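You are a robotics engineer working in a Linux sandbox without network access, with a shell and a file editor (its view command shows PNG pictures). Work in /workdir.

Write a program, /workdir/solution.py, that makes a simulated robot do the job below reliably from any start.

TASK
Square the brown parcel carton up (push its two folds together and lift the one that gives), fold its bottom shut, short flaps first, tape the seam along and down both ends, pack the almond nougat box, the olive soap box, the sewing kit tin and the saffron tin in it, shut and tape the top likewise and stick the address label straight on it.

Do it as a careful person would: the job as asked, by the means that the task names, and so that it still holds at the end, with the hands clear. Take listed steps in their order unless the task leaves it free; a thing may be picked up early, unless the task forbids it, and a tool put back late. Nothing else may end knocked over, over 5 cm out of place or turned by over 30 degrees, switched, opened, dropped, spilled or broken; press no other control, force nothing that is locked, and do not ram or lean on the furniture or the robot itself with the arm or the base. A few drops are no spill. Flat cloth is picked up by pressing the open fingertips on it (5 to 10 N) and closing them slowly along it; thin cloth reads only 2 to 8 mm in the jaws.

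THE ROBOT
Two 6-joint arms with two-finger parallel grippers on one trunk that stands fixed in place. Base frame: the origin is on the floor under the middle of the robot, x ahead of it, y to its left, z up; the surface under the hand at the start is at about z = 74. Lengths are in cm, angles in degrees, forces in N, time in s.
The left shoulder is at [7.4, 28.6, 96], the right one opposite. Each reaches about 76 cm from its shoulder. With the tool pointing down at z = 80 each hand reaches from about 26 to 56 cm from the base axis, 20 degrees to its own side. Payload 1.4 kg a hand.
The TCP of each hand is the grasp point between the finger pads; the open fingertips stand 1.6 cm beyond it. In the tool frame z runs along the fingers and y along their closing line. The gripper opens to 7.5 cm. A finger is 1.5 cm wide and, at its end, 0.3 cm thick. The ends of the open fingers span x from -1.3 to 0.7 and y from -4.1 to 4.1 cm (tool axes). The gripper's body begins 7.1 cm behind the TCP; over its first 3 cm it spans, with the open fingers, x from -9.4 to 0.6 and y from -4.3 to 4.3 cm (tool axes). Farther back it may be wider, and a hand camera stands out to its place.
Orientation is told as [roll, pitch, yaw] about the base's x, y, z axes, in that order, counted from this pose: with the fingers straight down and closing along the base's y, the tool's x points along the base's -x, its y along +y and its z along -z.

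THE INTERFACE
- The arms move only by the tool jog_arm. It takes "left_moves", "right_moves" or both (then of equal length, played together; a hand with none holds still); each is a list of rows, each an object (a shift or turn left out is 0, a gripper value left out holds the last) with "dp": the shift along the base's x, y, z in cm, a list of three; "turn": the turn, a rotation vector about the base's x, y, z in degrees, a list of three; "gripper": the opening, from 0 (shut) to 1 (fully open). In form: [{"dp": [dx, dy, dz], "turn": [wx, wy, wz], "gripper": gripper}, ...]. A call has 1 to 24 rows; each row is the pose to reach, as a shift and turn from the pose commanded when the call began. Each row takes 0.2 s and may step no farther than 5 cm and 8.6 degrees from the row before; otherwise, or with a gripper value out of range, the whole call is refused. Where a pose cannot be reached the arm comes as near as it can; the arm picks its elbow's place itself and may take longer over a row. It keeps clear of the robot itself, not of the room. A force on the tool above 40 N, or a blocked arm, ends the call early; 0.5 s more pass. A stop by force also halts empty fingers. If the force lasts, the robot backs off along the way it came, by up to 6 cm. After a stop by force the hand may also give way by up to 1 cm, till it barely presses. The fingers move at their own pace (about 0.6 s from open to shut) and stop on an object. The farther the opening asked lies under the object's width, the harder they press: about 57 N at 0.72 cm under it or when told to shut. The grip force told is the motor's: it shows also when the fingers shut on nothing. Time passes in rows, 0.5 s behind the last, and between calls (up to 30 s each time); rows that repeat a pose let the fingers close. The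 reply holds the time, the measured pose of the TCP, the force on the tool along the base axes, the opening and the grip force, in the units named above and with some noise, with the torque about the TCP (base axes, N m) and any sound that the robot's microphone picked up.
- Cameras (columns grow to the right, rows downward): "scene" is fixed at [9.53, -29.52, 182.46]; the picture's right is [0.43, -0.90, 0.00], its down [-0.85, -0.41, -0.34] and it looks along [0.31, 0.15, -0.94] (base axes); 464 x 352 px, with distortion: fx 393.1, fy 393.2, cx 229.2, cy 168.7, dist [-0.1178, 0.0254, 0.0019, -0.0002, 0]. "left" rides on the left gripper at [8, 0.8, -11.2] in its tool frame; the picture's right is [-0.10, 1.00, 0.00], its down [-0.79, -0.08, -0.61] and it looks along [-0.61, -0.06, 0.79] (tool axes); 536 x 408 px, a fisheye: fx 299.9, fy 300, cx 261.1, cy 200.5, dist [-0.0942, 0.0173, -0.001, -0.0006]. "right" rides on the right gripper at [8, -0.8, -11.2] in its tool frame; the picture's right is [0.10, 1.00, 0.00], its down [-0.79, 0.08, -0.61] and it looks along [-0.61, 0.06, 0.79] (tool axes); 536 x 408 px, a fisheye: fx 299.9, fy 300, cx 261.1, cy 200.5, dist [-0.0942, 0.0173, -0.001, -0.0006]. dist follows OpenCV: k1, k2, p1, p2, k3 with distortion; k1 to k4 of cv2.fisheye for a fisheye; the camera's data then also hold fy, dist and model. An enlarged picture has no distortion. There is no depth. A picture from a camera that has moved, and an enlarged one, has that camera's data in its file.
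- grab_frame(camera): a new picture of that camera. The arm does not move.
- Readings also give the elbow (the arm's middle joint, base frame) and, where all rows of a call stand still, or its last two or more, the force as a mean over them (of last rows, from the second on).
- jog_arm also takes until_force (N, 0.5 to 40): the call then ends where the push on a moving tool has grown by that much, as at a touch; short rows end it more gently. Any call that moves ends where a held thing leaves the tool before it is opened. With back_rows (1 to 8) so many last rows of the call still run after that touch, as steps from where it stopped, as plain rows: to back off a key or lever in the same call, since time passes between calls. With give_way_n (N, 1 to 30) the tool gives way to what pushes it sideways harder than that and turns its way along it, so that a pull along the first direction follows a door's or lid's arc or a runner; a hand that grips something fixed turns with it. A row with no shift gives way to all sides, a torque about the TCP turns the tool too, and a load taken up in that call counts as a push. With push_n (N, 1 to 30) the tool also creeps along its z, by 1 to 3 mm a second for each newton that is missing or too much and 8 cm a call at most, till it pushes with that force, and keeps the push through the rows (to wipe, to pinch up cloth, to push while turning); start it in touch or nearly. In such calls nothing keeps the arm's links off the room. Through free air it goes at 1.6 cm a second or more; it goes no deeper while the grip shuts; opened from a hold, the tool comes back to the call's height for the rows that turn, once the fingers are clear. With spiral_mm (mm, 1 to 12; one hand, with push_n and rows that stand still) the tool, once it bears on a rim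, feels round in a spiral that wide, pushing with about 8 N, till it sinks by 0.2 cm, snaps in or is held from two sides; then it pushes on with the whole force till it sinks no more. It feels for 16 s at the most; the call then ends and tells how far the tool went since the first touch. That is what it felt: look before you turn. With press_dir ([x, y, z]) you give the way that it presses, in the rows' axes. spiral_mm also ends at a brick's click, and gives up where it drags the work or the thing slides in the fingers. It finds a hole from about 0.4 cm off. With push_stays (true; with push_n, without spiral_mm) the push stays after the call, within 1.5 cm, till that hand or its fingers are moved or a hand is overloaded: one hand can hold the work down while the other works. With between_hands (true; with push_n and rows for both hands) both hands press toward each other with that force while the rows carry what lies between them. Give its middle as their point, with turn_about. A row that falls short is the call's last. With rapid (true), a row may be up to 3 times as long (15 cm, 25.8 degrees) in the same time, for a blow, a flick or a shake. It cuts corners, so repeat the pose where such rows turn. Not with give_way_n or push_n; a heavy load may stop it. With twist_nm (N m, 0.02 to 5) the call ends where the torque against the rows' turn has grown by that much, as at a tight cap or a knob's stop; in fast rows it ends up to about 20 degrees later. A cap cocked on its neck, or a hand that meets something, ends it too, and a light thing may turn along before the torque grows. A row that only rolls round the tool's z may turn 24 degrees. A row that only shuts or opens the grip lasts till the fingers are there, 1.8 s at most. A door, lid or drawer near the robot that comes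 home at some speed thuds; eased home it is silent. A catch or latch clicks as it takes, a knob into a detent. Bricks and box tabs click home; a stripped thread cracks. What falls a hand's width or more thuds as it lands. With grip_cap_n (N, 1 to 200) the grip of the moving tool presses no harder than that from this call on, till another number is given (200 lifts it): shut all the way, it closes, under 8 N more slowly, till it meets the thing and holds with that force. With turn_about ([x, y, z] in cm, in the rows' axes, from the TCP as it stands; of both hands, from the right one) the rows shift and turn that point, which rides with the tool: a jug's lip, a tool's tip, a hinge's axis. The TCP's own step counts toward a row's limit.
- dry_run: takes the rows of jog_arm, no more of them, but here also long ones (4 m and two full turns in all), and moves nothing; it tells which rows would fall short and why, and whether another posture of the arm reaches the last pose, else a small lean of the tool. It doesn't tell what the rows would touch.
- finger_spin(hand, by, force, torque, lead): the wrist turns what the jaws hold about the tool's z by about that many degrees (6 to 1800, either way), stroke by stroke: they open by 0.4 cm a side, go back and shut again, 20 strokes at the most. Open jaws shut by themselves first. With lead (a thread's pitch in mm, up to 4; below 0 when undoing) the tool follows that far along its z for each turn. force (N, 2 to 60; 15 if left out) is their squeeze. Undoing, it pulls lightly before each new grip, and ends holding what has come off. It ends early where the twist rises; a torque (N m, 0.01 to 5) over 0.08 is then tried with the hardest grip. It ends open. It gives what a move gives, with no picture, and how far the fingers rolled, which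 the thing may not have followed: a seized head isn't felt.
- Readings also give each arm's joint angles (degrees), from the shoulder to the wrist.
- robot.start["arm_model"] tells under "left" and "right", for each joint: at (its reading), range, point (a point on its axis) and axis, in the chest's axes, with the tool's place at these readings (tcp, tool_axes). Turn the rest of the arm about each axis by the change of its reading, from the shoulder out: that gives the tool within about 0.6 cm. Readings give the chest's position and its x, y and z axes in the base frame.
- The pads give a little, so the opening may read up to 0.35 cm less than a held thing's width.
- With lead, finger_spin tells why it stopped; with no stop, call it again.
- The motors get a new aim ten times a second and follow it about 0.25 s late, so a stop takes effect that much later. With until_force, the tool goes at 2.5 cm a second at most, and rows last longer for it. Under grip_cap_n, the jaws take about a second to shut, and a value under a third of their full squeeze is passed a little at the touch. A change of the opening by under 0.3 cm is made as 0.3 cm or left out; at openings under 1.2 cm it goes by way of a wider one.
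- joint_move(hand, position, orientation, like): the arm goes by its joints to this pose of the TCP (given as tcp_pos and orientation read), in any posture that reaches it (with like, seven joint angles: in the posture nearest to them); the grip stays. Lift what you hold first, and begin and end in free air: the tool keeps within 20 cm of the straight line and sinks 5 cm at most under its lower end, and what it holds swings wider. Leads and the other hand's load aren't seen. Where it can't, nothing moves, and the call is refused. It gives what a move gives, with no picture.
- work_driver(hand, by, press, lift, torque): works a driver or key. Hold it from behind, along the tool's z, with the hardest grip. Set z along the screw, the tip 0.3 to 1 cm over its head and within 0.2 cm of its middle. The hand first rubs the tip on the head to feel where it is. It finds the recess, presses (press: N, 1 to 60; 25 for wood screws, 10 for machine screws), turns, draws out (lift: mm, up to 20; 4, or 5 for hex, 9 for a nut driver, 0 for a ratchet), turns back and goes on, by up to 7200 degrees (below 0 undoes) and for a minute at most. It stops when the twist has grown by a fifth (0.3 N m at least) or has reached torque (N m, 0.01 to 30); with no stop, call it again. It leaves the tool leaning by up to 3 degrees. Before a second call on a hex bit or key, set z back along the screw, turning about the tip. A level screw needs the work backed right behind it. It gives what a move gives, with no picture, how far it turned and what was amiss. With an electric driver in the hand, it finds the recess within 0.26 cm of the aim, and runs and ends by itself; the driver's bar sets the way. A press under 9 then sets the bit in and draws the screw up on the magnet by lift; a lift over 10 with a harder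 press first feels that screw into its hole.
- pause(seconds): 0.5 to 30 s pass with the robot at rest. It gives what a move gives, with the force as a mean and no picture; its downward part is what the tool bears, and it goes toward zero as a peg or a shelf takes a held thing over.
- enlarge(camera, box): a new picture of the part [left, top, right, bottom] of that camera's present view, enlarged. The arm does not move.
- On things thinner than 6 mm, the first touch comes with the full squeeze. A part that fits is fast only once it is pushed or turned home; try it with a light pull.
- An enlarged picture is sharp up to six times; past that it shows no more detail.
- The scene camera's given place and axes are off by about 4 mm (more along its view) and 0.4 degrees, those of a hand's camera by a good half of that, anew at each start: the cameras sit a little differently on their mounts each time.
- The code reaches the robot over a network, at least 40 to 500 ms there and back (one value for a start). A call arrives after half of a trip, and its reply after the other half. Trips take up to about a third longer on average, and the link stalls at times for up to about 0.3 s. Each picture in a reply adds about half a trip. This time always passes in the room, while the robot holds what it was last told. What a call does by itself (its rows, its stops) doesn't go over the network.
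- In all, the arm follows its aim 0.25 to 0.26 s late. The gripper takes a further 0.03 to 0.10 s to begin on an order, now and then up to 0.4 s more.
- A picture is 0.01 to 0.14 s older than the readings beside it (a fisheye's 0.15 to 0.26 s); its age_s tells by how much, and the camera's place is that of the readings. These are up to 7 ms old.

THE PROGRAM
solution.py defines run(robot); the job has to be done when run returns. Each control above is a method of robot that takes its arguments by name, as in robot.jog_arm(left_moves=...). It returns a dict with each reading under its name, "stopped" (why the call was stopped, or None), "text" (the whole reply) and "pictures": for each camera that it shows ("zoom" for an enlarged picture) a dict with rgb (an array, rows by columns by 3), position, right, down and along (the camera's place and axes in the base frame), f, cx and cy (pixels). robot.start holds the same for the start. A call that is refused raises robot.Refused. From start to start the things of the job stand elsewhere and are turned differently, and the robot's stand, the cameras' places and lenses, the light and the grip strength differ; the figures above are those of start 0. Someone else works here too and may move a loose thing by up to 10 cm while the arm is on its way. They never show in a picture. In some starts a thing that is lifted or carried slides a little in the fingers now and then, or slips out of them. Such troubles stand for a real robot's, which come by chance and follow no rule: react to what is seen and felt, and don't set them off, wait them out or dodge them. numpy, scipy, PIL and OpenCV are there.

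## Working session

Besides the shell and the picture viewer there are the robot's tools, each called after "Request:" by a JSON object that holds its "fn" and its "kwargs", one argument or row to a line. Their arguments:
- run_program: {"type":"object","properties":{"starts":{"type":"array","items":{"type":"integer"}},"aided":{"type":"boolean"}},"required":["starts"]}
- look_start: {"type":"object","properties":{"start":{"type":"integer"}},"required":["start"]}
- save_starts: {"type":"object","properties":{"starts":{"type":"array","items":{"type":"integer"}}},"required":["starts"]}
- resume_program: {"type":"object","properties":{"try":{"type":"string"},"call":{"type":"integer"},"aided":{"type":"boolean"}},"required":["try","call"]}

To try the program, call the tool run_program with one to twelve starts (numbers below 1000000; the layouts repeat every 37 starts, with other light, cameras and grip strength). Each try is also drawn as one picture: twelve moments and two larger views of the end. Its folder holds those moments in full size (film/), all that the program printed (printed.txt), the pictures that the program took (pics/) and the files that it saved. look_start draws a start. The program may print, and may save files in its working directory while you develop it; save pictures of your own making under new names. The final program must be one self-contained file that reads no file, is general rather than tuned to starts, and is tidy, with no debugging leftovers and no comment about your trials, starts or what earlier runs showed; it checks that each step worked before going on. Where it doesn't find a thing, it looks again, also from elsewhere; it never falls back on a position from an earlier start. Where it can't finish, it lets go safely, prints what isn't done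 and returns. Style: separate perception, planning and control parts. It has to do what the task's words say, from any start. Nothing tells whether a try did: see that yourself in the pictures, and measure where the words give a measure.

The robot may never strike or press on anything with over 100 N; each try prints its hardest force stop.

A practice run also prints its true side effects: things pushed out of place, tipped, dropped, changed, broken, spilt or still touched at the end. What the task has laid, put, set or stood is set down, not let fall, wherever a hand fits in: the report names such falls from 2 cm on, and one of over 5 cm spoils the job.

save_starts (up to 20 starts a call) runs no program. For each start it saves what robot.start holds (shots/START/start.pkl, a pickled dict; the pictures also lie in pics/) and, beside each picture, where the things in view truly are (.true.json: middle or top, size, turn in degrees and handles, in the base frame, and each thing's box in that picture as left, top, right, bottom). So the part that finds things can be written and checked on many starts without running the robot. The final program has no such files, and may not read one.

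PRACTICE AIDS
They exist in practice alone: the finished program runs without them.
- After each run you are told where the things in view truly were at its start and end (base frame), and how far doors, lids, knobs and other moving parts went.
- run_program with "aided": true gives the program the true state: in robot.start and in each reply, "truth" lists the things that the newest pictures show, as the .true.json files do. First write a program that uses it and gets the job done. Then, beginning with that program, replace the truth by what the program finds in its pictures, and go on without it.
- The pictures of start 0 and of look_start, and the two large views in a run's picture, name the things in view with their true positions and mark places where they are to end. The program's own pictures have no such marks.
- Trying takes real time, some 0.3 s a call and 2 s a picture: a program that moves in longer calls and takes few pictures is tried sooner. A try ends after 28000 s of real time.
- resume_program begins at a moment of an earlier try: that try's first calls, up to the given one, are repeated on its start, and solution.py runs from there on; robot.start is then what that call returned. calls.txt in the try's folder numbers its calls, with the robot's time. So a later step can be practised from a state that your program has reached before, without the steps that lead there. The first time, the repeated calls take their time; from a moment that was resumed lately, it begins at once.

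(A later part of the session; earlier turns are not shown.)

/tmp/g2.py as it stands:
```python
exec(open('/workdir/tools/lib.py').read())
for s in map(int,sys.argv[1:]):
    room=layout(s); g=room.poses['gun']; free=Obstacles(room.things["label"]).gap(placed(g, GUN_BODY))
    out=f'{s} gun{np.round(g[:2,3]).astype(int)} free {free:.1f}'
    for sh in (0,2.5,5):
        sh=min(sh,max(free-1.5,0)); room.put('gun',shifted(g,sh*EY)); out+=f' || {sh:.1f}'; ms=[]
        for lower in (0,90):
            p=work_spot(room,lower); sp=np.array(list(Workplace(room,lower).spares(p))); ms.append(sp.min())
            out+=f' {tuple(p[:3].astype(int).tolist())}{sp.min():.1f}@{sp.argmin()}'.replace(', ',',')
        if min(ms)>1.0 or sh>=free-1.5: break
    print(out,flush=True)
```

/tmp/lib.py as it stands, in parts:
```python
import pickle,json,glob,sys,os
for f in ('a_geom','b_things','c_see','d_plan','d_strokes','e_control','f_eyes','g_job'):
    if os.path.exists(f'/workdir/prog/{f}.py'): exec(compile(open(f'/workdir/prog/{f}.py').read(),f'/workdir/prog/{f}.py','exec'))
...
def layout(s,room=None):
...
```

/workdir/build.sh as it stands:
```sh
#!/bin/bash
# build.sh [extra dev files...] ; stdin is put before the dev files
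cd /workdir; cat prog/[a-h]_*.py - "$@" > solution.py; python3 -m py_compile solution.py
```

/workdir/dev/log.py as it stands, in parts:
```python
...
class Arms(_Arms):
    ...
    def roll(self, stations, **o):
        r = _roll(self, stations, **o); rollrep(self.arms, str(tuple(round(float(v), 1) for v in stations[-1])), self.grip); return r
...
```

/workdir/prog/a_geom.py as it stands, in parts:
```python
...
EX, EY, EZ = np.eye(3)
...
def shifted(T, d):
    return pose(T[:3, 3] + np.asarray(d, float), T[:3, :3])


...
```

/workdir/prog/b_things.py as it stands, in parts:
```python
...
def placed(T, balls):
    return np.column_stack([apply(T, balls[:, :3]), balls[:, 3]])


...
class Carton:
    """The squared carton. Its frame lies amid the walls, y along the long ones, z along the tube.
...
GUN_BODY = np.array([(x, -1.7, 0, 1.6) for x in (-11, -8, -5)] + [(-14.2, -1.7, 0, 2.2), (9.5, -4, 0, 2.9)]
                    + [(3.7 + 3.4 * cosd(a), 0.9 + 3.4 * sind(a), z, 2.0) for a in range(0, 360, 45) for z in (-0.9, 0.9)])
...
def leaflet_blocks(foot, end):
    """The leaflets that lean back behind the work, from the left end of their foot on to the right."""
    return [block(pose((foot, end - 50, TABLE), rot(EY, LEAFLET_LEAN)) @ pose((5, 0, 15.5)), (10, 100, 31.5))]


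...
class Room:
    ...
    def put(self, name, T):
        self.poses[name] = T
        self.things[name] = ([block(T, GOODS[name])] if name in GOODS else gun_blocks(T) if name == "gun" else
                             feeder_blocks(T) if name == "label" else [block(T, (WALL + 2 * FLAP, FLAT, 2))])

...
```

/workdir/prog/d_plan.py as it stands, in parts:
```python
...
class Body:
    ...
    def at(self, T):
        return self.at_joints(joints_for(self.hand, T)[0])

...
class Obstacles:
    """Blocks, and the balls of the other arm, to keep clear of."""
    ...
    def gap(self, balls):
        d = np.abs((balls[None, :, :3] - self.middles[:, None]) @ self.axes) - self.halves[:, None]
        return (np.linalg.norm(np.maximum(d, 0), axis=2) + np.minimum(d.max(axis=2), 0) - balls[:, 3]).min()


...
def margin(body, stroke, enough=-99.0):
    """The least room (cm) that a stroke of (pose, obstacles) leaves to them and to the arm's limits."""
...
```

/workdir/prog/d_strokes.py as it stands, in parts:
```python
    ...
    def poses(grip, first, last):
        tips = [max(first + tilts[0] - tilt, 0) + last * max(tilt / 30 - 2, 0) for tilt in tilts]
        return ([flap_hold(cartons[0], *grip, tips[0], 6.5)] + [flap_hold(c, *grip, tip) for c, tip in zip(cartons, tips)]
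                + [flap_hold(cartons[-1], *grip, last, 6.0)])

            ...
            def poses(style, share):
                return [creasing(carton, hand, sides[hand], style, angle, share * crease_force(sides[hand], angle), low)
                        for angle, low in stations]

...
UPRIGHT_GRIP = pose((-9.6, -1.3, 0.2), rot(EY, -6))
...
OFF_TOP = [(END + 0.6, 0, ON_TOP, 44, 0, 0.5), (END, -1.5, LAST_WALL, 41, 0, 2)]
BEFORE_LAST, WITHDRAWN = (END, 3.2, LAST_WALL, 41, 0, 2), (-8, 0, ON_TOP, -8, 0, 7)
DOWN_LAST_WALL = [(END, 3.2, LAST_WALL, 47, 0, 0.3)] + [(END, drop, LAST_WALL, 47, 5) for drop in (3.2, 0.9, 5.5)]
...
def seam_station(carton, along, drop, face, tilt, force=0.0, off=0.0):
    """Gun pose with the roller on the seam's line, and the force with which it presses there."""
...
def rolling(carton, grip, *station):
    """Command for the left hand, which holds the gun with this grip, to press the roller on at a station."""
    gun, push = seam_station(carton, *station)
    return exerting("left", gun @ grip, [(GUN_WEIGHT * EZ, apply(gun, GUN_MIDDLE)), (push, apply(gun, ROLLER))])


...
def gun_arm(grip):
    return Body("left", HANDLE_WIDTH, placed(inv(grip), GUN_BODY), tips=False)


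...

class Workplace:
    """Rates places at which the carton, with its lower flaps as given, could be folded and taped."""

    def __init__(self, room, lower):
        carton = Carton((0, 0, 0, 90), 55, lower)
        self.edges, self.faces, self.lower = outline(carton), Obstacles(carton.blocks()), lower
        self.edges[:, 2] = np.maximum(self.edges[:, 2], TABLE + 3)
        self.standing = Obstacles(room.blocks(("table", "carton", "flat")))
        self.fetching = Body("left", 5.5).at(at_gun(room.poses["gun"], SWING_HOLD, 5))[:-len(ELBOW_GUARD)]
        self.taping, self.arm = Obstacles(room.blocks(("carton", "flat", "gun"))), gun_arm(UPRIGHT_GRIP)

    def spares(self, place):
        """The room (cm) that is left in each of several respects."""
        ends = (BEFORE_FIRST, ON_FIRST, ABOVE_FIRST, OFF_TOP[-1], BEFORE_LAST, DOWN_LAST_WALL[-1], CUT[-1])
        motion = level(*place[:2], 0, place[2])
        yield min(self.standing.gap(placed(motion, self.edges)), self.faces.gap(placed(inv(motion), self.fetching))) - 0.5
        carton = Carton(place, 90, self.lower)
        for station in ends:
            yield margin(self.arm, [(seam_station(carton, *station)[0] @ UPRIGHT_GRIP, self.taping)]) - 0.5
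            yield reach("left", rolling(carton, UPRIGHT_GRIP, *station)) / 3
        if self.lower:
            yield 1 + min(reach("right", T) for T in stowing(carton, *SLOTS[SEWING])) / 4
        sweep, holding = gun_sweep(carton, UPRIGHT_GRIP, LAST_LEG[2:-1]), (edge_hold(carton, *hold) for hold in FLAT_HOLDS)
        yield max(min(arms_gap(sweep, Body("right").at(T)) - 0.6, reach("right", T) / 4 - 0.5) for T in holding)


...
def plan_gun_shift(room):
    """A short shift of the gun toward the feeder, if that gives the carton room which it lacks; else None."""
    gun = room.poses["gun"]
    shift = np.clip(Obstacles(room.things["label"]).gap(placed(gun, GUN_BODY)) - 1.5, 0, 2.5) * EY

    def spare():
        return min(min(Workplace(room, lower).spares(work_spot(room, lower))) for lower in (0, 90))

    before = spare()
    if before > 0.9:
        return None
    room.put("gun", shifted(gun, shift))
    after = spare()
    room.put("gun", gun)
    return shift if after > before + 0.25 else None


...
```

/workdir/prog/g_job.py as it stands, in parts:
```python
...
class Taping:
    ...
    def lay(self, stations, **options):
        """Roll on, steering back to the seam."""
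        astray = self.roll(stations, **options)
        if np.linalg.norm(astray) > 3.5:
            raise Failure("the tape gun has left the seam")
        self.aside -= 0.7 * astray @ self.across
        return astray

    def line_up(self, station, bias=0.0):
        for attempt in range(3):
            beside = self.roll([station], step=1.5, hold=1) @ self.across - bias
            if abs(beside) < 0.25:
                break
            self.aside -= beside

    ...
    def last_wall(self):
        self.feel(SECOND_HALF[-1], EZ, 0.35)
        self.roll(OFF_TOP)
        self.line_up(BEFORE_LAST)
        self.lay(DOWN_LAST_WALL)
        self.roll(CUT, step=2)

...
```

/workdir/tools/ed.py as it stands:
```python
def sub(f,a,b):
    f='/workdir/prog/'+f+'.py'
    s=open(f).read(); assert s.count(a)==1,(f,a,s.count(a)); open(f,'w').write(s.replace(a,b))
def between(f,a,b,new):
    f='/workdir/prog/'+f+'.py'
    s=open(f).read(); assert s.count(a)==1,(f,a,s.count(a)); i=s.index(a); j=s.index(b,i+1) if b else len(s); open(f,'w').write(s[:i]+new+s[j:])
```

```bash
cd /workdir; export OMP_NUM_THREADS=1 OPENBLAS_NUM_THREADS=1; echo "" | ./build.sh dev/log.py; cat > /tmp/g3.py <<'E'
exec(open('/workdir/tools/lib.py').read())
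np.set_printoptions(linewidth=200,precision=1,suppress=True)
room=layout(4); g=room.poses['gun']; print(g[:3,3], room.things['leaflets'] if 'leaflets' in room.things else room.things.keys())
print(Obstacles(room.things["label"]).gap(placed(g, GUN_BODY)))
for sh in (2.5,4):
    room.put('gun',shifted(g,sh*EY)); W=Workplace(room,90)
    for p in ((37,-2,-50),(38,-1,-46),(38,0,-43),(38,1,-40),(37,1,-40),(37,2,-37),(38,2,-37),(39,2,-37),(37,0,-43)):
        print(sh,p,np.array(list(W.spares((*p,90)))))
E
python3 /tmp/g3.py; python3 /tmp/g2.py 4 27 26 6 16 23 13 34 32 20 33 2
```

```text
[40.  14.9 76.9] dict_keys(['table', 'trunk', 'wall', 'flat', 'gun', 'label', 'leaflet', 'rest', 'almond nougat box', 'olive soap box', 'sewing kit tin', 'saffron tin'])
5.689266216933999
2.5 (37, -2, -50) [-0.2 -1.5  7.3 -0.3  7.4  3.2 12.  -1.2 11.2 -1.2  7.7 -1.3  6.6  5.3 17.5 10.3 -0.8]
2.5 (38, -1, -46) [-1.4 -1.2  6.6 -0.1  6.7  2.5 11.4  0.1 11.5  0.1  8.1 -0.1  7.2  5.3 18.2  9.4 -1.3]
2.5 (38, 0, -43) [-2.3  0.1  5.7  0.8  5.8  0.8 10.7  0.5 11.6  0.5  8.3  0.3  7.5  5.3 18.2  8.9 -1.6]
2.5 (38, 1, -40) [-1.8 -1.   4.8  0.2  4.9 -0.8 10.1  1.  11.8  1.   8.5  0.8  7.8  5.3 17.3  8.4 -2. ]
2.5 (37, 1, -40) [-1.8 -1.   4.3  0.2  4.4 -0.8  9.7  0.1 11.8  0.1  8.5  0.   7.8  5.3 16.7  8.8 -1.9]
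2.5 (37, 2, -37) [-2.1 -2.5  3.5 -1.2  3.6 -2.3  9.2  0.7 11.9  0.7  8.7  0.6  8.1  5.3 15.8  8.3 -2.4]
2.5 (38, 2, -37) [-2.9 -2.5  4.  -1.2  4.1 -2.3  9.5  1.4 11.9  1.4  8.7  1.3  8.1  5.3 16.4  7.8 -2.6]
2.5 (39, 2, -37) [-3.  -2.5  4.5 -1.2  4.6 -2.3  9.9  2.  12.   2.1  8.8  1.9  8.1  5.3 16.9  6.8 -2.7]
2.5 (37, 0, -43) [-1.4  0.6  5.2  1.6  5.3  0.8 10.3 -0.3 11.6 -0.3  8.3 -0.5  7.5  5.3 17.6  9.3 -1.7]
4 (37, -2, -50) [ 1.3 -1.5  7.3 -0.3  7.4  3.2 12.  -1.2 11.2 -1.2  7.7 -1.3  6.6  5.3 17.5 10.3 -0.8]
4 (38, -1, -46) [ 0.1 -1.2  6.6 -0.1  6.7  2.5 11.4  0.1 11.5  0.1  8.1 -0.1  7.2  5.3 18.2  9.4 -1.3]
4 (38, 0, -43) [-1.   0.1  5.7  0.8  5.8  0.8 10.7  0.5 11.6  0.5  8.3  0.3  7.5  5.3 18.2  8.9 -1.6]
4 (38, 1, -40) [-1.6 -1.   4.8  0.2  4.9 -0.8 10.1  1.  11.8  1.   8.5  0.8  7.8  5.3 17.3  8.4 -2. ]
4 (37, 1, -40) [-1.6 -1.   4.3  0.2  4.4 -0.8  9.7  0.1 11.8  0.1  8.5  0.   7.8  5.3 16.7  8.8 -1.9]
4 (37, 2, -37) [-2.1 -2.5  3.5 -1.2  3.6 -2.3  9.2  0.7 11.9  0.7  8.7  0.6  8.1  5.3 15.8  8.3 -2.4]
4 (38, 2, -37) [-1.8 -2.5  4.  -1.2  4.1 -2.3  9.5  1.4 11.9  1.4  8.7  1.3  8.1  5.3 16.4  7.8 -2.6]
4 (39, 2, -37) [-1.8 -2.5  4.5 -1.2  4.6 -2.3  9.9  2.  12.   2.1  8.8  1.9  8.1  5.3 16.9  6.8 -2.7]
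4 (37, 0, -43) [-1.   0.6  5.2  1.6  5.3  0.8 10.3 -0.3 11.6 -0.3  8.3 -0.5  7.5  5.3 17.6  9.3 -1.7]
4 gun[40 15] free 5.7 || 0.0 (39,-6,-55)-0.2@1 (37,-1,-46)-2.1@0 || 2.5 (39,-3,-52)-0.2@0 (37,-2,-49)-1.2@11 || 4.2 (39,-2,-52)0.1@11 (37,0,-46)-0.9@11
27 gun[44 22] free 3.7 || 0.0 (42,-2,-55)2.2@0 (42,0,-52)1.8@16
26 gun[41 22] free 5.0 || 0.0 (42,0,-52)1.8@15 (42,0,-52)1.8@16
6 gun[48 22] free 4.6 || 0.0 (42,-1,-55)1.7@0 (42,0,-55)1.7@0
16 gun[46 31] free 2.8 || 0.0 (42,3,-49)1.8@15 (42,2,-49)1.6@16
23 gun[52 27] free 6.6 || 0.0 (42,3,-49)1.8@15 (42,2,-49)1.6@16
13 gun[41 31] free 5.2 || 0.0 (40,5,-46)1.5@11 (38,6,-40)0.8@11 || 2.5 (40,5,-46)1.5@11 (38,9,-37)1.2@15
34 gun[38 27] free 3.9 || 0.0 (41,5,-46)1.6@15 (40,5,-43)1.2@16
32 gun[45 26] free 2.9 || 0.0 (42,2,-49)1.4@15 (39,2,-46)0.7@11 || 1.4 (42,3,-49)1.7@1 (39,2,-46)0.7@11
20 gun[43 31] free 4.7 || 0.0 (41,5,-46)1.6@15 (39,7,-40)0.9@1 || 2.5 (41,5,-46)1.6@15 (38,9,-37)1.2@15
33 gun[39 32] free 3.7 || 0.0 (42,3,-49)1.8@15 (41,6,-43)1.7@16
2 gun[44 36] free 3.7 || 0.0 (42,3,-49)1.8@15 (42,2,-49)1.6@16
```

```bash
cd /workdir; export OMP_NUM_THREADS=1 OPENBLAS_NUM_THREADS=1; cat > /tmp/e2.py <<'E'
exec(open('/workdir/tools/ed.py').read())
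sub('d_strokes','''class Workplace:
''','''def plan_last_wall(room, carton, grip):
    """Stations to leave the top, to line up and to press, with the gun more upright if the wrist is short of room."""
    spare = margin(gun_arm(grip), [(seam_station(carton, *DOWN_LAST_WALL[-1])[0] @ grip, Obstacles(room.things["trunk"]))])
    ease = np.clip(0.4 - spare, 0, 1)
    leaving = [(*station[:5], station[5] * (1 - ease / 2)) for station in (*OFF_TOP, BEFORE_LAST)]
    return leaving[:-1], leaving[-1], [(*station[:3], station[3] - 4 * ease, *station[4:]) for station in DOWN_LAST_WALL]


class Workplace:
''')
sub('g_job','''        self.roll(OFF_TOP)
        self.line_up(BEFORE_LAST)
        self.lay(DOWN_LAST_WALL)
''','''        leaving, before, pressing_on = plan_last_wall(self.arms.room, self.carton, self.grip)
        self.roll(leaving)
        self.line_up(before)
        self.lay(pressing_on)
''')
sub('d_strokes','GUN_BODY)) - 1.5, 0, 2.5) * EY','GUN_BODY)) - 1.5, 0, 3.0) * EY')
E
python3 /tmp/e2.py; echo "" | ./build.sh dev/log.py; cat > /tmp/g4.py <<'E'
exec(open('/workdir/tools/lib.py').read())
room=layout(4)
for p in ((37,-2,-50),(37,-2,-49),(37,-1,-48),(39,2,-46)):
    c=Carton((*p,90),90,90); l,b,d=plan_last_wall(room,c,UPRIGHT_GRIP); O=Obstacles(room.things['trunk'])
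    print(p,d[-1],[round(O.gap(gun_arm(UPRIGHT_GRIP).at(rolling(c,UPRIGHT_GRIP,*s))[:-2]),1) for s in (*l,b,*d)],[round(O.gap(gun_arm(UPRIGHT_GRIP).at(rolling(c,UPRIGHT_GRIP,*s))[:-2]),1) for s in (*OFF_TOP,BEFORE_LAST,*DOWN_LAST_WALL)])
E
python3 /tmp/g4.py
```

```text
(37, -2, -50) (12.350000000000001, 5.5, 90, np.float64(43.0), 5) [np.float64(0.3), np.float64(-0.0), np.float64(-0.0), np.float64(-0.1), np.float64(1.0), np.float64(1.0), np.float64(1.0)] [np.float64(0.3), np.float64(-0.7), np.float64(-0.7), np.float64(-1.0), np.float64(0.1), np.float64(0.1), np.float64(0.1)]
(37, -2, -49) (12.350000000000001, 5.5, 90, np.float64(43.0), 5) [np.float64(0.4), np.float64(0.1), np.float64(0.0), np.float64(0.0), np.float64(1.1), np.float64(1.1), np.float64(1.1)] [np.float64(0.4), np.float64(-0.6), np.float64(-0.6), np.float64(-0.9), np.float64(0.2), np.float64(0.2), np.float64(0.2)]
(37, -1, -48) (12.350000000000001, 5.5, 90, np.float64(43.0), 5) [np.float64(0.5), np.float64(0.2), np.float64(0.1), np.float64(0.1), np.float64(1.1), np.float64(1.1), np.float64(1.1)] [np.float64(0.5), np.float64(-0.5), np.float64(-0.5), np.float64(-0.8), np.float64(0.2), np.float64(0.2), np.float64(0.2)]
(39, 2, -46) (12.350000000000001, 5.5, 90, np.float64(47.0), 5) [np.float64(2.2), np.float64(1.4), np.float64(1.4), np.float64(1.1), np.float64(2.0), np.float64(2.0), np.float64(2.0)] [np.float64(2.2), np.float64(1.4), np.float64(1.4), np.float64(1.1), np.float64(2.0), np.float64(2.0), np.float64(2.0)]
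```

```bash
cd /workdir; sed -i 's/GUN_BODY)) - 1.5, 0, 3.0) \* EY/GUN_BODY)) - 1.5, 0, 2.5) * EY/' prog/d_strokes.py; echo "" | ./build.sh dev/log.py; python3 -c "import ast;ast.parse(open('solution.py').read())"; python3 -m pyflakes solution.py 2>/dev/null | head; cat build.sh tools/keep.sh; df -h /workdir | tail -1
```

```text
#!/bin/bash
# build.sh [extra dev files...] ; stdin is put before the dev files
cd /workdir; cat prog/[a-h]_*.py - "$@" > solution.py; python3 -m py_compile solution.py
#!/bin/bash
# keep.sh run : copy pictures and records to data/
cd /workdir; for d in runs/$1_start*; do n=data/$(basename $d); mkdir -p $n; cp -r $d/pics $d/views.pkl $d/calls.txt $n/; done
/dev/vda        252G  5.6G   76G   7% /
```

Request:
{"fn": "run_program", "kwargs": {
  "starts": [27,26,6,16,23,13,34,32,20,33,68,41],
  "aided": true
}}

```text
start 27: the program ran to its end; ended at 1389 s after 446 calls; force stops 0; side effects: none; picture: runs/148_start27/film.png
truly, at the start (base frame, cm): brown parcel carton middle [41.0, -0.5, 74.2], turned -90.0 degrees; almond nougat box middle [56.7, -49.1, 75.3], turned 180.0 degrees; brown parcel carton inside top [36.5, -0.5, 82.8], turned -90.0 degrees; olive soap box middle [28.9, -37.2, 75.7], turned 46.0 degrees; sewing kit tin middle [57.0, -34.1, 75.2], turned 81.0 degrees; saffron tin middle [43.4, -41.5, 75.2], turned 94.0 degrees; address label middle [45.5, 37.5, 81.5], turned -90.0 degrees; label feeder middle [48.1, 37.5, 77.7], turned -90.0 degrees; softener insert middle [37.5, -58.6, 75.9], turned -87.0 degrees; red tape gun middle [44.4, 21.5, 76.9], turned 0.0 degrees; drawer front panel middle [33.3, -75.0, 77.6], turned -90.0 degrees; liquid detergent gate middle [50.0, -59.0, 76.8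], turned -85.0 degrees; brown parcel carton right bottom flap middle [32.0, -21.0, 74.5], turned to -0.0 degrees (shut 90.0, open 0.0); brown parcel carton back bottom flap middle [31.6, -17.5, 75.2], turned to 0.0 degrees (shut 90.0, open 0.0); brown parcel carton left bottom flap middle [32.0, 3.0, 74.9], turned to 0.0 degrees (shut 90.0, open 0.0); soap drawer body middle [49.6, -75.0, 76.4], turned -90.0 degrees
truly, at the end (base frame, cm): brown parcel carton middle [50.1, 1.4, 79.2], turned -89.0 degrees; address label middle [36.6, 1.0, 84.5], turned 178.0 degrees; brown parcel carton left top flap middle [41.5, 8.9, 83.9], turned to 89.9 degrees (shut 90.0, open 0.0); brown parcel carton left wall middle [41.3, 13.2, 79.2], turned to 87.8 degrees (shut 90.0, open 0.0); softener insert middle [37.5, -58.6, 75.9], turned -87.0 degrees; brown parcel carton back top flap middle [37.1, 0.6, 84.3], turned to 90.2 degrees (shut 90.0, open 0.0); red tape gun middle [44.3, 21.6, 76.9], turned 0.0 degrees; label feeder middle [48.1, 37.5, 77.7], turned -90.0 degrees; drawer front panel middle [33.3, -75.0, 77.6], turned -90.0 degrees; brown parcel carton back wall middle [32.7, 0.6, 79.2], turned to 92.2 degrees (shut 90.0, open 0.0); brown parcel carton front top flap middle [45.8, 1.4, 84.3], turned to 90.2 degrees (shut 90.0, open 0.0); liquid detergent gate middle [50.0, -59.0, 76.8], turned -85.0 degrees
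truly, parts that move: brown parcel carton right bottom flap turns from 90 (shut) to 0 (open) degrees: -0 at the start, -0.9 to 158.8 on the way, 89.7 at the end; brown parcel carton back bottom flap turns from 90 (shut) to 0 (open) degrees: 0 at the start, -5.5 to 90.4 on the way, 90 at the end; brown parcel carton left bottom flap turns from 90 (shut) to 0 (open) degrees: 0 at the start, -0.1 to 157.3 on the way, 89.7 at the end; brown parcel carton front bottom flap turns from 90 (shut) to 0 (open) degrees: 0 at the start, -0.7 to 90.4 on the way, 90 at the end; brown parcel carton back wall turns from 90 (shut) to 0 (open) degrees: 178 at the start, 45 to 178 on the way, 92.2 at the end; brown parcel carton left wall turns from 90 (shut) to 0 (open) degrees: 2 at the start, 2 to 135 on the way, 87.8 at the end; brown parcel carton front top flap turns from 90 (shut) to 0 (open) degrees: 0 at the start, -2.5 to 90.3 on the way, 90.2 at the end; brown parcel carton back top flap turns from 90 (shut) to 0 (open) degrees: 0 at the start, -0.7 to 90.3 on the way, 90.2 at the end

start 26: the program ran to its end; ended at 1441 s after 472 calls; force stops 0; side effects: none; picture: runs/148_start26/film.png
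truly, at the start (base frame, cm): brown parcel carton middle [47.9, -0.5, 74.2], turned -108.0 degrees; almond nougat box middle [33.6, -48.3, 75.3], turned 83.0 degrees; brown parcel carton inside top [43.6, 0.9, 82.8], turned -108.0 degrees; olive soap box middle [34.0, -36.1, 75.7], turned 115.0 degrees; sewing kit tin middle [55.6, -37.8, 75.2], turned -3.0 degrees; saffron tin middle [45.5, -42.2, 75.2], turned 41.0 degrees; address label middle [39.3, 38.4, 81.5], turned -81.0 degrees; label feeder middle [41.9, 38.8, 77.7], turned -81.0 degrees; softener insert middle [37.5, -58.6, 75.9], turned -87.0 degrees; drawer front panel middle [33.3, -75.0, 77.6], turned -90.0 degrees; red tape gun middle [40.7, 21.7, 76.9], turned 1.0 degrees; liquid detergent gate middle [50.0, -59.0, 76.8], turned -85.0 degrees; soap drawer body middle [49.6, -75.0, 76.4], turned -90.0 degrees; bleach insert middle [36.5, -90.9, 75.9], turned -94.0 degrees; brown parcel carton left bottom flap middle [40.4, 5.6, 74.9], turned to 0.0 degrees (shut 90.0, open 0.0)
truly, at the end (base frame, cm): brown parcel carton middle [49.5, 0.4, 79.2], turned -91.0 degrees; address label middle [35.9, 0.3, 84.5], turned 179.0 degrees; label feeder middle [41.9, 38.8, 77.7], turned -81.0 degrees; softener insert middle [37.5, -58.6, 75.9], turned -87.0 degrees; red tape gun middle [41.4, 21.5, 76.9], turned 1.0 degrees; brown parcel carton left top flap middle [41.1, 8.1, 83.9], turned to 89.9 degrees (shut 90.0, open 0.0); brown parcel carton left wall middle [41.0, 12.4, 79.2], turned to 87.8 degrees (shut 90.0, open 0.0); drawer front panel middle [33.3, -75.0, 77.6], turned -90.0 degrees; brown parcel carton back top flap middle [36.4, 0.0, 84.3], turned to 90.2 degrees (shut 90.0, open 0.0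); liquid detergent gate middle [50.0, -59.0, 76.8], turned -85.0 degrees; brown parcel carton back wall middle [32.1, 0.1, 79.2], turned to 92.2 degrees (shut 90.0, open 0.0)
truly, parts that move: brown parcel carton left bottom flap turns from 90 (shut) to 0 (open) degrees: 0 at the start, 0 to 147 on the way, 89.7 at the end; brown parcel carton left wall turns from 90 (shut) to 0 (open) degrees: 2 at the start, 2 to 135 on the way, 87.8 at the end; brown parcel carton front bottom flap turns from 90 (shut) to 0 (open) degrees: 0 at the start, -1.5 to 90.3 on the way, 90 at the end; brown parcel carton left top flap turns from 90 (shut) to 0 (open) degrees: 0 at the start, 0 to 112 on the way, 89.9 at the end; brown parcel carton front top flap turns from 90 (shut) to 0 (open) degrees: 0 at the start, -1.9 to 90.3 on the way, 90.2 at the end; brown parcel carton back bottom flap turns from 90 (shut) to 0 (open) degrees: 0 at the start, -3.5 to 90.5 on the way, 90 at the end; brown parcel carton back wall turns from 90 (shut) to 0 (open) degrees: 178 at the start, 45 to 178 on the way, 92.2 at the end; brown parcel carton right bottom flap turns from 90 (shut) to 0 (open) degrees: -0 at the start, -0.8 to 165.7 on the way, 89.7 at the end

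start 6: the program ran to its end; ended at 1413 s after 460 calls; force stops 0; side effects: none; picture: runs/148_start6/film.png
truly, at the start (base frame, cm): brown parcel carton middle [49.9, -1.0, 74.2], turned -79.0 degrees; almond nougat box middle [35.4, -40.5, 75.3], turned -64.0 degrees; brown parcel carton inside top [45.5, -1.8, 82.8], turned -79.0 degrees; olive soap box middle [58.5, -47.5, 75.7], turned 24.0 degrees; sewing kit tin middle [50.9, -37.4, 75.2], turned -82.0 degrees; saffron tin middle [30.1, -29.6, 75.2], turned -130.0 degrees; address label middle [36.8, 36.8, 81.5], turned -91.0 degrees; label feeder middle [39.4, 36.8, 77.7], turned -91.0 degrees; softener insert middle [42.5, -58.6, 75.9], turned -87.0 degrees; red tape gun middle [47.6, 21.9, 76.9], turned -2.0 degrees; drawer front panel middle [38.3, -75.0, 77.6], turned -90.0 degrees; liquid detergent gate middle [55.0, -59.0, 76.8], turned -85.0 degrees; brown parcel carton right bottom flap middle [44.9, -22.8, 74.5], turned to -0.0 degrees (shut 90.0, open 0.0); brown parcel carton back bottom flap middle [43.9, -19.4, 75.2], turned to 0.0 degrees (shut 90.0, open 0.0)
truly, at the end (base frame, cm): brown parcel carton middle [50.9, 1.3, 79.2], turned -88.0 degrees; address label middle [37.6, 0.8, 84.5], turned -180.0 degrees; label feeder middle [39.4, 36.8, 77.7], turned -91.0 degrees; brown parcel carton left top flap middle [42.2, 8.7, 83.9], turned to 89.9 degrees (shut 90.0, open 0.0); brown parcel carton left wall middle [41.9, 13.1, 79.2], turned to 88.6 degrees (shut 90.0, open 0.0); brown parcel carton back top flap middle [37.9, 0.6, 84.3], turned to 90.2 degrees (shut 90.0, open 0.0); softener insert middle [42.5, -58.6, 75.9], turned -87.0 degrees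; red tape gun middle [48.1, 21.7, 76.9], turned -3.0 degrees; brown parcel carton back wall middle [33.6, 0.4, 79.2], turned to 91.4 degrees (shut 90.0, open 0.0); drawer front panel middle [38.3, -75.0, 77.6], turned -90.0 degrees; brown parcel carton front top flap middle [46.6, 1.2, 84.3], turned to 90.2 degrees (shut 90.0, open 0.0)
truly, parts that move: brown parcel carton right bottom flap turns from 90 (shut) to 0 (open) degrees: -0 at the start, -0.1 to 163.6 on the way, 89.7 at the end; brown parcel carton back bottom flap turns from 90 (shut) to 0 (open) degrees: 0 at the start, -3.6 to 90.6 on the way, 90 at the end; brown parcel carton left bottom flap turns from 90 (shut) to 0 (open) degrees: 0 at the start, -0.1 to 158.5 on the way, 89.7 at the end; brown parcel carton front bottom flap turns from 90 (shut) to 0 (open) degrees: 0 at the start, -1.1 to 90.5 on the way, 90 at the end; brown parcel carton left wall turns from 90 (shut) to 0 (open) degrees: 2 at the start, 2 to 135 on the way, 88.6 at the end; brown parcel carton back wall turns from 90 (shut) to 0 (open) degrees: 178 at the start, 45 to 178 on the way, 91.4 at the end; brown parcel carton left top flap turns from 90 (shut) to 0 (open) degrees: 0 at the start, -0.4 to 112 on the way, 89.9 at the end; brown parcel carton front top flap turns from 90 (shut) to 0 (open) degrees: 0 at the start, -2.4 to 90.3 on the way, 90.2 at the end

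start 16: the program ran to its end; ended at 1313 s after 451 calls; force stops 0; side effects: none; picture: runs/148_start16/film.png
truly, at the start (base frame, cm): almond nougat box middle [37.7, -38.0, 75.3], turned -85.0 degrees; brown parcel carton inside top [38.5, 6.8, 82.8], turned -109.0 degrees; olive soap box middle [28.8, -24.1, 75.7], turned -113.0 degrees; sewing kit tin middle [58.4, -11.9, 75.2], turned -151.0 degrees; saffron tin middle [57.2, -32.3, 75.2], turned -121.0 degrees; address label middle [46.3, 48.6, 81.5], turned -115.0 degrees; brown parcel carton back wall middle [37.1, -10.8, 75.2], turned to 178.0 degrees (shut 90.0, open 0.0); brown parcel carton back top flap middle [46.0, -13.8, 75.2], turned to 0.0 degrees (shut 90.0, open 0.0); brown parcel carton back bottom flap middle [28.3, -7.7, 75.2], turned to 0.0 degrees (shut 90.0, open 0.0); brown parcel carton left bottom flap middle [35.3, 11.6, 74.9], turned to 0.0 degrees (shut 90.0, open 0.0); brown parcel carton front bottom flap middle [33.8, 8.4, 74.2], turned to 0.0 degrees (shut 90.0, open 0.0); brown parcel carton left wall middle [43.8, 8.6, 74.9], turned to 2.0 degrees (shut 90.0, open 0.0); brown parcel carton front top flap middle [51.6, 2.2, 74.2], turned to 0.0 degrees (shut 90.0, open 0.0); brown parcel carton left top flap middle [52.3, 5.7, 74.9], turned to 0.0 degrees (shut 90.0, open 0.0); red tape gun middle [45.6, 31.1, 76.9], turned -2.0 degrees; softener insert middle [37.5, -48.6, 75.9], turned -87.0 degrees
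truly, at the end (base frame, cm): brown parcel carton middle [49.5, 5.1, 79.2], turned -96.0 degrees; address label middle [36.2, 6.1, 84.5], turned 177.0 degrees; brown parcel carton left top flap middle [41.8, 13.6, 83.9], turned to 89.9 degrees (shut 90.0, open 0.0); drawer front panel middle [33.3, -65.0, 77.6], turned -90.0 degrees; brown parcel carton back top flap middle [36.5, 5.9, 84.3], turned to 90.2 degrees (shut 90.0, open 0.0); brown parcel carton left wall middle [42.1, 17.9, 79.2], turned to 88.1 degrees (shut 90.0, open 0.0); softener insert middle [37.5, -48.6, 75.9], turned -87.0 degrees; brown parcel carton back wall middle [32.2, 6.4, 79.2], turned to 91.9 degrees (shut 90.0, open 0.0); brown parcel carton front top flap middle [45.2, 5.6, 84.3], turned to 90.2 degrees (shut 90.0, open 0.0); red tape gun middle [46.2, 31.3, 76.9], turned -2.0 degrees; liquid detergent gate middle [50.0, -49.0, 76.8], turned -85.0 degrees; brown parcel carton right top flap middle [39.9, -2.2, 83.0], turned to 102.8 degrees (shut 90.0, open 0.0); label feeder middle [48.6, 47.5, 77.7], turned -115.0 degrees
truly, parts that move: brown parcel carton back wall turns from 90 (shut) to 0 (open) degrees: 178 at the start, 45 to 178 on the way, 91.9 at the end; brown parcel carton back top flap turns from 90 (shut) to 0 (open) degrees: 0 at the start, -1.2 to 90.3 on the way, 90.2 at the end; brown parcel carton back bottom flap turns from 90 (shut) to 0 (open) degrees: 0 at the start, -3 to 90.5 on the way, 90 at the end; brown parcel carton left bottom flap turns from 90 (shut) to 0 (open) degrees: 0 at the start, 0 to 146.2 on the way, 89.7 at the end; brown parcel carton front bottom flap turns from 90 (shut) to 0 (open) degrees: 0 at the start, -2.2 to 90.3 on the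 way, 90 at the end; brown parcel carton left wall turns from 90 (shut) to 0 (open) degrees: 2 at the start, 2 to 135 on the way, 88.1 at the end; brown parcel carton front top flap turns from 90 (shut) to 0 (open) degrees: 0 at the start, -2.3 to 90.3 on the way, 90.2 at the end; brown parcel carton left top flap turns from 90 (shut) to 0 (open) degrees: 0 at the start, -0.1 to 112 on the way, 89.9 at the end

start 23: the program ran to its end; ended at 1236 s after 444 calls; force stops 0; side effects: none; picture: runs/148_start23/film.png
truly, at the start (base frame, cm): brown parcel carton middle [51.3, 7.4, 74.2], turned -90.0 degrees; almond nougat box middle [50.6, -30.8, 75.3], turned 77.0 degrees; brown parcel carton inside top [46.9, 7.4, 82.8], turned -90.0 degrees; olive soap box middle [37.9, -41.2, 75.7], turned -57.0 degrees; sewing kit tin middle [34.8, -22.1, 75.2], turned 20.0 degrees; saffron tin middle [62.6, -39.6, 75.2], turned 32.0 degrees; address label middle [39.9, 42.9, 81.5], turned -82.0 degrees; label feeder middle [42.5, 43.3, 77.7], turned -82.0 degrees; softener insert middle [42.5, -53.6, 75.9], turned -87.0 degrees; drawer front panel middle [38.3, -70.0, 77.6], turned -90.0 degrees; red tape gun middle [52.1, 27.4, 76.9], turned -1.0 degrees; liquid detergent gate middle [55.0, -54.0, 76.8], turned -85.0 degrees; brown parcel carton left bottom flap middle [42.3, 10.8, 74.9], turned to 0.0 degrees (shut 90.0, open 0.0); brown parcel carton front bottom flap middle [41.9, 7.3, 74.2], turned to 0.0 degrees (shut 90.0, open 0.0); soap drawer body middle [54.6, -70.0, 76.4], turned -90.0 degrees; brown parcel carton left wall middle [51.3, 10.9, 74.9], turned to 2.0 degrees (shut 90.0, open 0.0)
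truly, at the end (base frame, cm): brown parcel carton middle [49.8, 4.0, 79.2], turned -91.0 degrees; address label middle [36.9, 3.5, 84.5], turned 177.0 degrees; brown parcel carton left top flap middle [41.3, 11.8, 83.9], turned to 89.9 degrees (shut 90.0, open 0.0); label feeder middle [38.4, 38.0, 77.7], turned -93.0 degrees; brown parcel carton left wall middle [41.3, 16.1, 79.2], turned to 88.3 degrees (shut 90.0, open 0.0); brown parcel carton back top flap middle [36.8, 3.7, 84.3], turned to 90.2 degrees (shut 90.0, open 0.0); softener insert middle [42.5, -53.6, 75.9], turned -87.0 degrees; brown parcel carton back wall middle [32.4, 3.8, 79.2], turned to 91.7 degrees (shut 90.0, open 0.0); drawer front panel middle [38.3, -70.0, 77.6], turned -90.0 degrees; brown parcel carton front top flap middle [45.5, 4.1, 84.3], turned to 90.2 degrees (shut 90.0, open 0.0); red tape gun middle [52.3, 27.1, 76.9], turned -2.0 degrees; brown parcel carton back bottom flap middle [36.8, 3.7, 74.2], turned to 90.0 degrees (shut 90.0, open 0.0); brown parcel carton right top flap middle [40.9, -4.0, 83.0], turned to 102.3 degrees (shut 90.0, open 0.0)
truly, parts that move: brown parcel carton left bottom flap turns from 90 (shut) to 0 (open) degrees: 0 at the start, -0.5 to 150.3 on the way, 89.7 at the end; brown parcel carton front bottom flap turns from 90 (shut) to 0 (open) degrees: 0 at the start, -0.9 to 90.3 on the way, 90 at the end; brown parcel carton left wall turns from 90 (shut) to 0 (open) degrees: 2 at the start, 2 to 135 on the way, 88.3 at the end; brown parcel carton back bottom flap turns from 90 (shut) to 0 (open) degrees: 0 at the start, -3 to 90.5 on the way, 90 at the end; brown parcel carton right bottom flap turns from 90 (shut) to 0 (open) degrees: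 -0 at the start, -0 to 166 on the way, 89.7 at the end; brown parcel carton back wall turns from 90 (shut) to 0 (open) degrees: 178 at the start, 45 to 178 on the way, 91.7 at the end; brown parcel carton left top flap turns from 90 (shut) to 0 (open) degrees: 0 at the start, -0.6 to 118.1 on the way, 89.9 at the end; brown parcel carton front top flap turns from 90 (shut) to 0 (open) degrees: 0 at the start, -1.8 to 90.3 on the way, 90.2 at the end

start 13: the program ran to its end; ended at 647 s after 222 calls; force stops 0; side effects: parcel is still touched; parcel front top is still touched; picture: runs/148_start13/film.png
truly, at the start (base frame, cm): almond nougat box middle [29.9, -38.5, 75.3], turned -138.0 degrees; brown parcel carton inside top [35.6, 9.3, 82.8], turned -85.0 degrees; olive soap box middle [37.1, -25.4, 75.7], turned 147.0 degrees; sewing kit tin middle [53.5, -26.6, 75.2], turned -110.0 degrees; saffron tin middle [42.5, -37.1, 75.2], turned -127.0 degrees; address label middle [41.8, 48.1, 81.5], turned -89.0 degrees; brown parcel carton left bottom flap middle [30.8, 12.3, 74.9], turned to 0.0 degrees (shut 90.0, open 0.0); brown parcel carton front bottom flap middle [30.7, 8.8, 74.2], turned to 0.0 degrees (shut 90.0, open 0.0); brown parcel carton left wall middle [39.7, 13.2, 74.9], turned to 2.0 degrees (shut 90.0, open 0.0); brown parcel carton left top flap middle [48.7, 14.0, 74.9], turned to 0.0 degrees (shut 90.0, open 0.0); red tape gun middle [40.9, 30.9, 76.9], turned -4.0 degrees; brown parcel carton front top flap middle [49.4, 10.5, 74.2], turned to 0.0 degrees (shut 90.0, open 0.0); softener insert middle [37.5, -48.6, 75.9], turned -87.0 degrees; brown parcel carton back bottom flap middle [32.3, -8.1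, 75.2], turned to 0.0 degrees (shut 90.0, open 0.0); brown parcel carton back wall middle [41.6, -7.2, 75.2], turned to 178.0 degrees (shut 90.0, open 0.0); drawer front panel middle [33.3, -65.0, 77.6], turned -90.0 degrees
truly, at the end (base frame, cm): brown parcel carton middle [33.8, 13.1, 92.8], turned -130.0 degrees; almond nougat box middle [29.9, -38.5, 75.3], turned -138.0 degrees; olive soap box middle [37.1, -25.4, 75.7], turned 147.0 degrees; sewing kit tin middle [53.5, -26.6, 75.2], turned -110.0 degrees; saffron tin middle [42.5, -37.1, 75.2], turned -127.0 degrees; address label middle [41.8, 48.1, 81.5], turned -89.0 degrees; brown parcel carton front top flap middle [26.9, 19.0, 90.7], turned to 4.7 degrees (shut 90.0, open 0.0); brown parcel carton front bottom flap middle [38.3, 9.4, 89.6], turned to 90.2 degrees (shut 90.0, open 0.0); brown parcel carton left bottom flap middle [43.6, 15.1, 85.5], turned to 90.8 degrees (shut 90.0, open 0.0); brown parcel carton right wall middle [27.3, 2.6, 84.0], turned to 88.2 degrees (shut 90.0, open 0.0); brown parcel carton right top flap middle [20.5, 8.4, 82.3], turned to 0.1 degrees (shut 90.0, open 0.0); brown parcel carton left wall middle [43.0, 21.3, 84.6], turned to 88.2 degrees (shut 90.0, open 0.0); brown parcel carton back bottom flap middle [39.4, 8.1, 81.0], turned to 90.3 degrees (shut 90.0, open 0.0); brown parcel carton left top flap middle [36.2, 26.9, 82.9], turned to 1.1 degrees (shut 90.0, open 0.0); brown parcel carton back wall middle [36.4, 10.8, 75.8], turned to 91.8 degrees (shut 90.0, open 0.0); brown parcel carton back top flap middle [29.3, 16.8, 74.6], turned to 8.4 degrees (shut 90.0, open 0.0)
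truly, parts that move: brown parcel carton left bottom flap turns from 90 (shut) to 0 (open) degrees: 0 at the start, -0.2 to 151.4 on the way, 90.8 at the end; brown parcel carton front bottom flap turns from 90 (shut) to 0 (open) degrees: 0 at the start, -1.6 to 90.3 on the way, 90.2 at the end; brown parcel carton left wall turns from 90 (shut) to 0 (open) degrees: 2 at the start, 2 to 135 on the way, 88.2 at the end; brown parcel carton left top flap turns from 90 (shut) to 0 (open) degrees: 0 at the start, 0 to 1.1 on the way, 1.1 at the end; brown parcel carton front top flap turns from 90 (shut) to 0 (open) degrees: 0 at the start, -0.3 to 4.7 on the way, 4.7 at the end; brown parcel carton back bottom flap turns from 90 (shut) to 0 (open) degrees: 0 at the start, -2.8 to 90.5 on the way, 90.3 at the end; brown parcel carton back wall turns from 90 (shut) to 0 (open) degrees: 178 at the start, 45 to 178 on the way, 91.8 at the end; brown parcel carton right bottom flap turns from 90 (shut) to 0 (open) degrees: -0 at the start, -0.5 to 163.2 on the way, 96.6 at the end
FAILED turn the carton over Failure('an arm cannot get to where it is needed')

start 34: the program ran to its end; ended at 1664 s after 590 calls; force stops 0; side effects: parcel nougat was dropped, not set down; picture: runs/148_start34/film.png
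truly, at the start (base frame, cm): almond nougat box middle [33.0, -43.0, 75.3], turned 94.0 degrees; brown parcel carton inside top [29.6, 6.7, 82.8], turned -91.0 degrees; olive soap box middle [33.9, -34.8, 75.7], turned -86.0 degrees; sewing kit tin middle [50.4, -30.2, 75.2], turned 29.0 degrees; saffron tin middle [53.7, -42.6, 75.2], turned 173.0 degrees; address label middle [34.6, 41.6, 81.5], turned -73.0 degrees; brown parcel carton front bottom flap middle [24.7, 6.8, 74.2], turned to 0.0 degrees (shut 90.0, open 0.0); brown parcel carton left bottom flap middle [25.1, 10.3, 74.9], turned to 0.0 degrees (shut 90.0, open 0.0); brown parcel carton left wall middle [34.1, 10.2, 74.9], turned to 2.0 degrees (shut 90.0, open 0.0); brown parcel carton back bottom flap middle [24.4, -10.2, 75.2], turned to 0.0 degrees (shut 90.0, open 0.0); brown parcel carton back wall middle [33.7, -10.3, 75.2], turned to 178.0 degrees (shut 90.0, open 0.0); brown parcel carton left top flap middle [43.1, 10.0, 74.9], turned to 0.0 degrees (shut 90.0, open 0.0); brown parcel carton front top flap middle [43.4, 6.5, 74.2], turned to 0.0 degrees (shut 90.0, open 0.0); brown parcel carton back top flap middle [43.1, -10.5, 75.2], turned to 0.0 degrees (shut 90.0, open 0.0); red tape gun middle [37.7, 27.0, 76.9], turned -1.0 degrees; carton leaflet middle [68.3, 0.0, 87.3], turned -92.0 degrees
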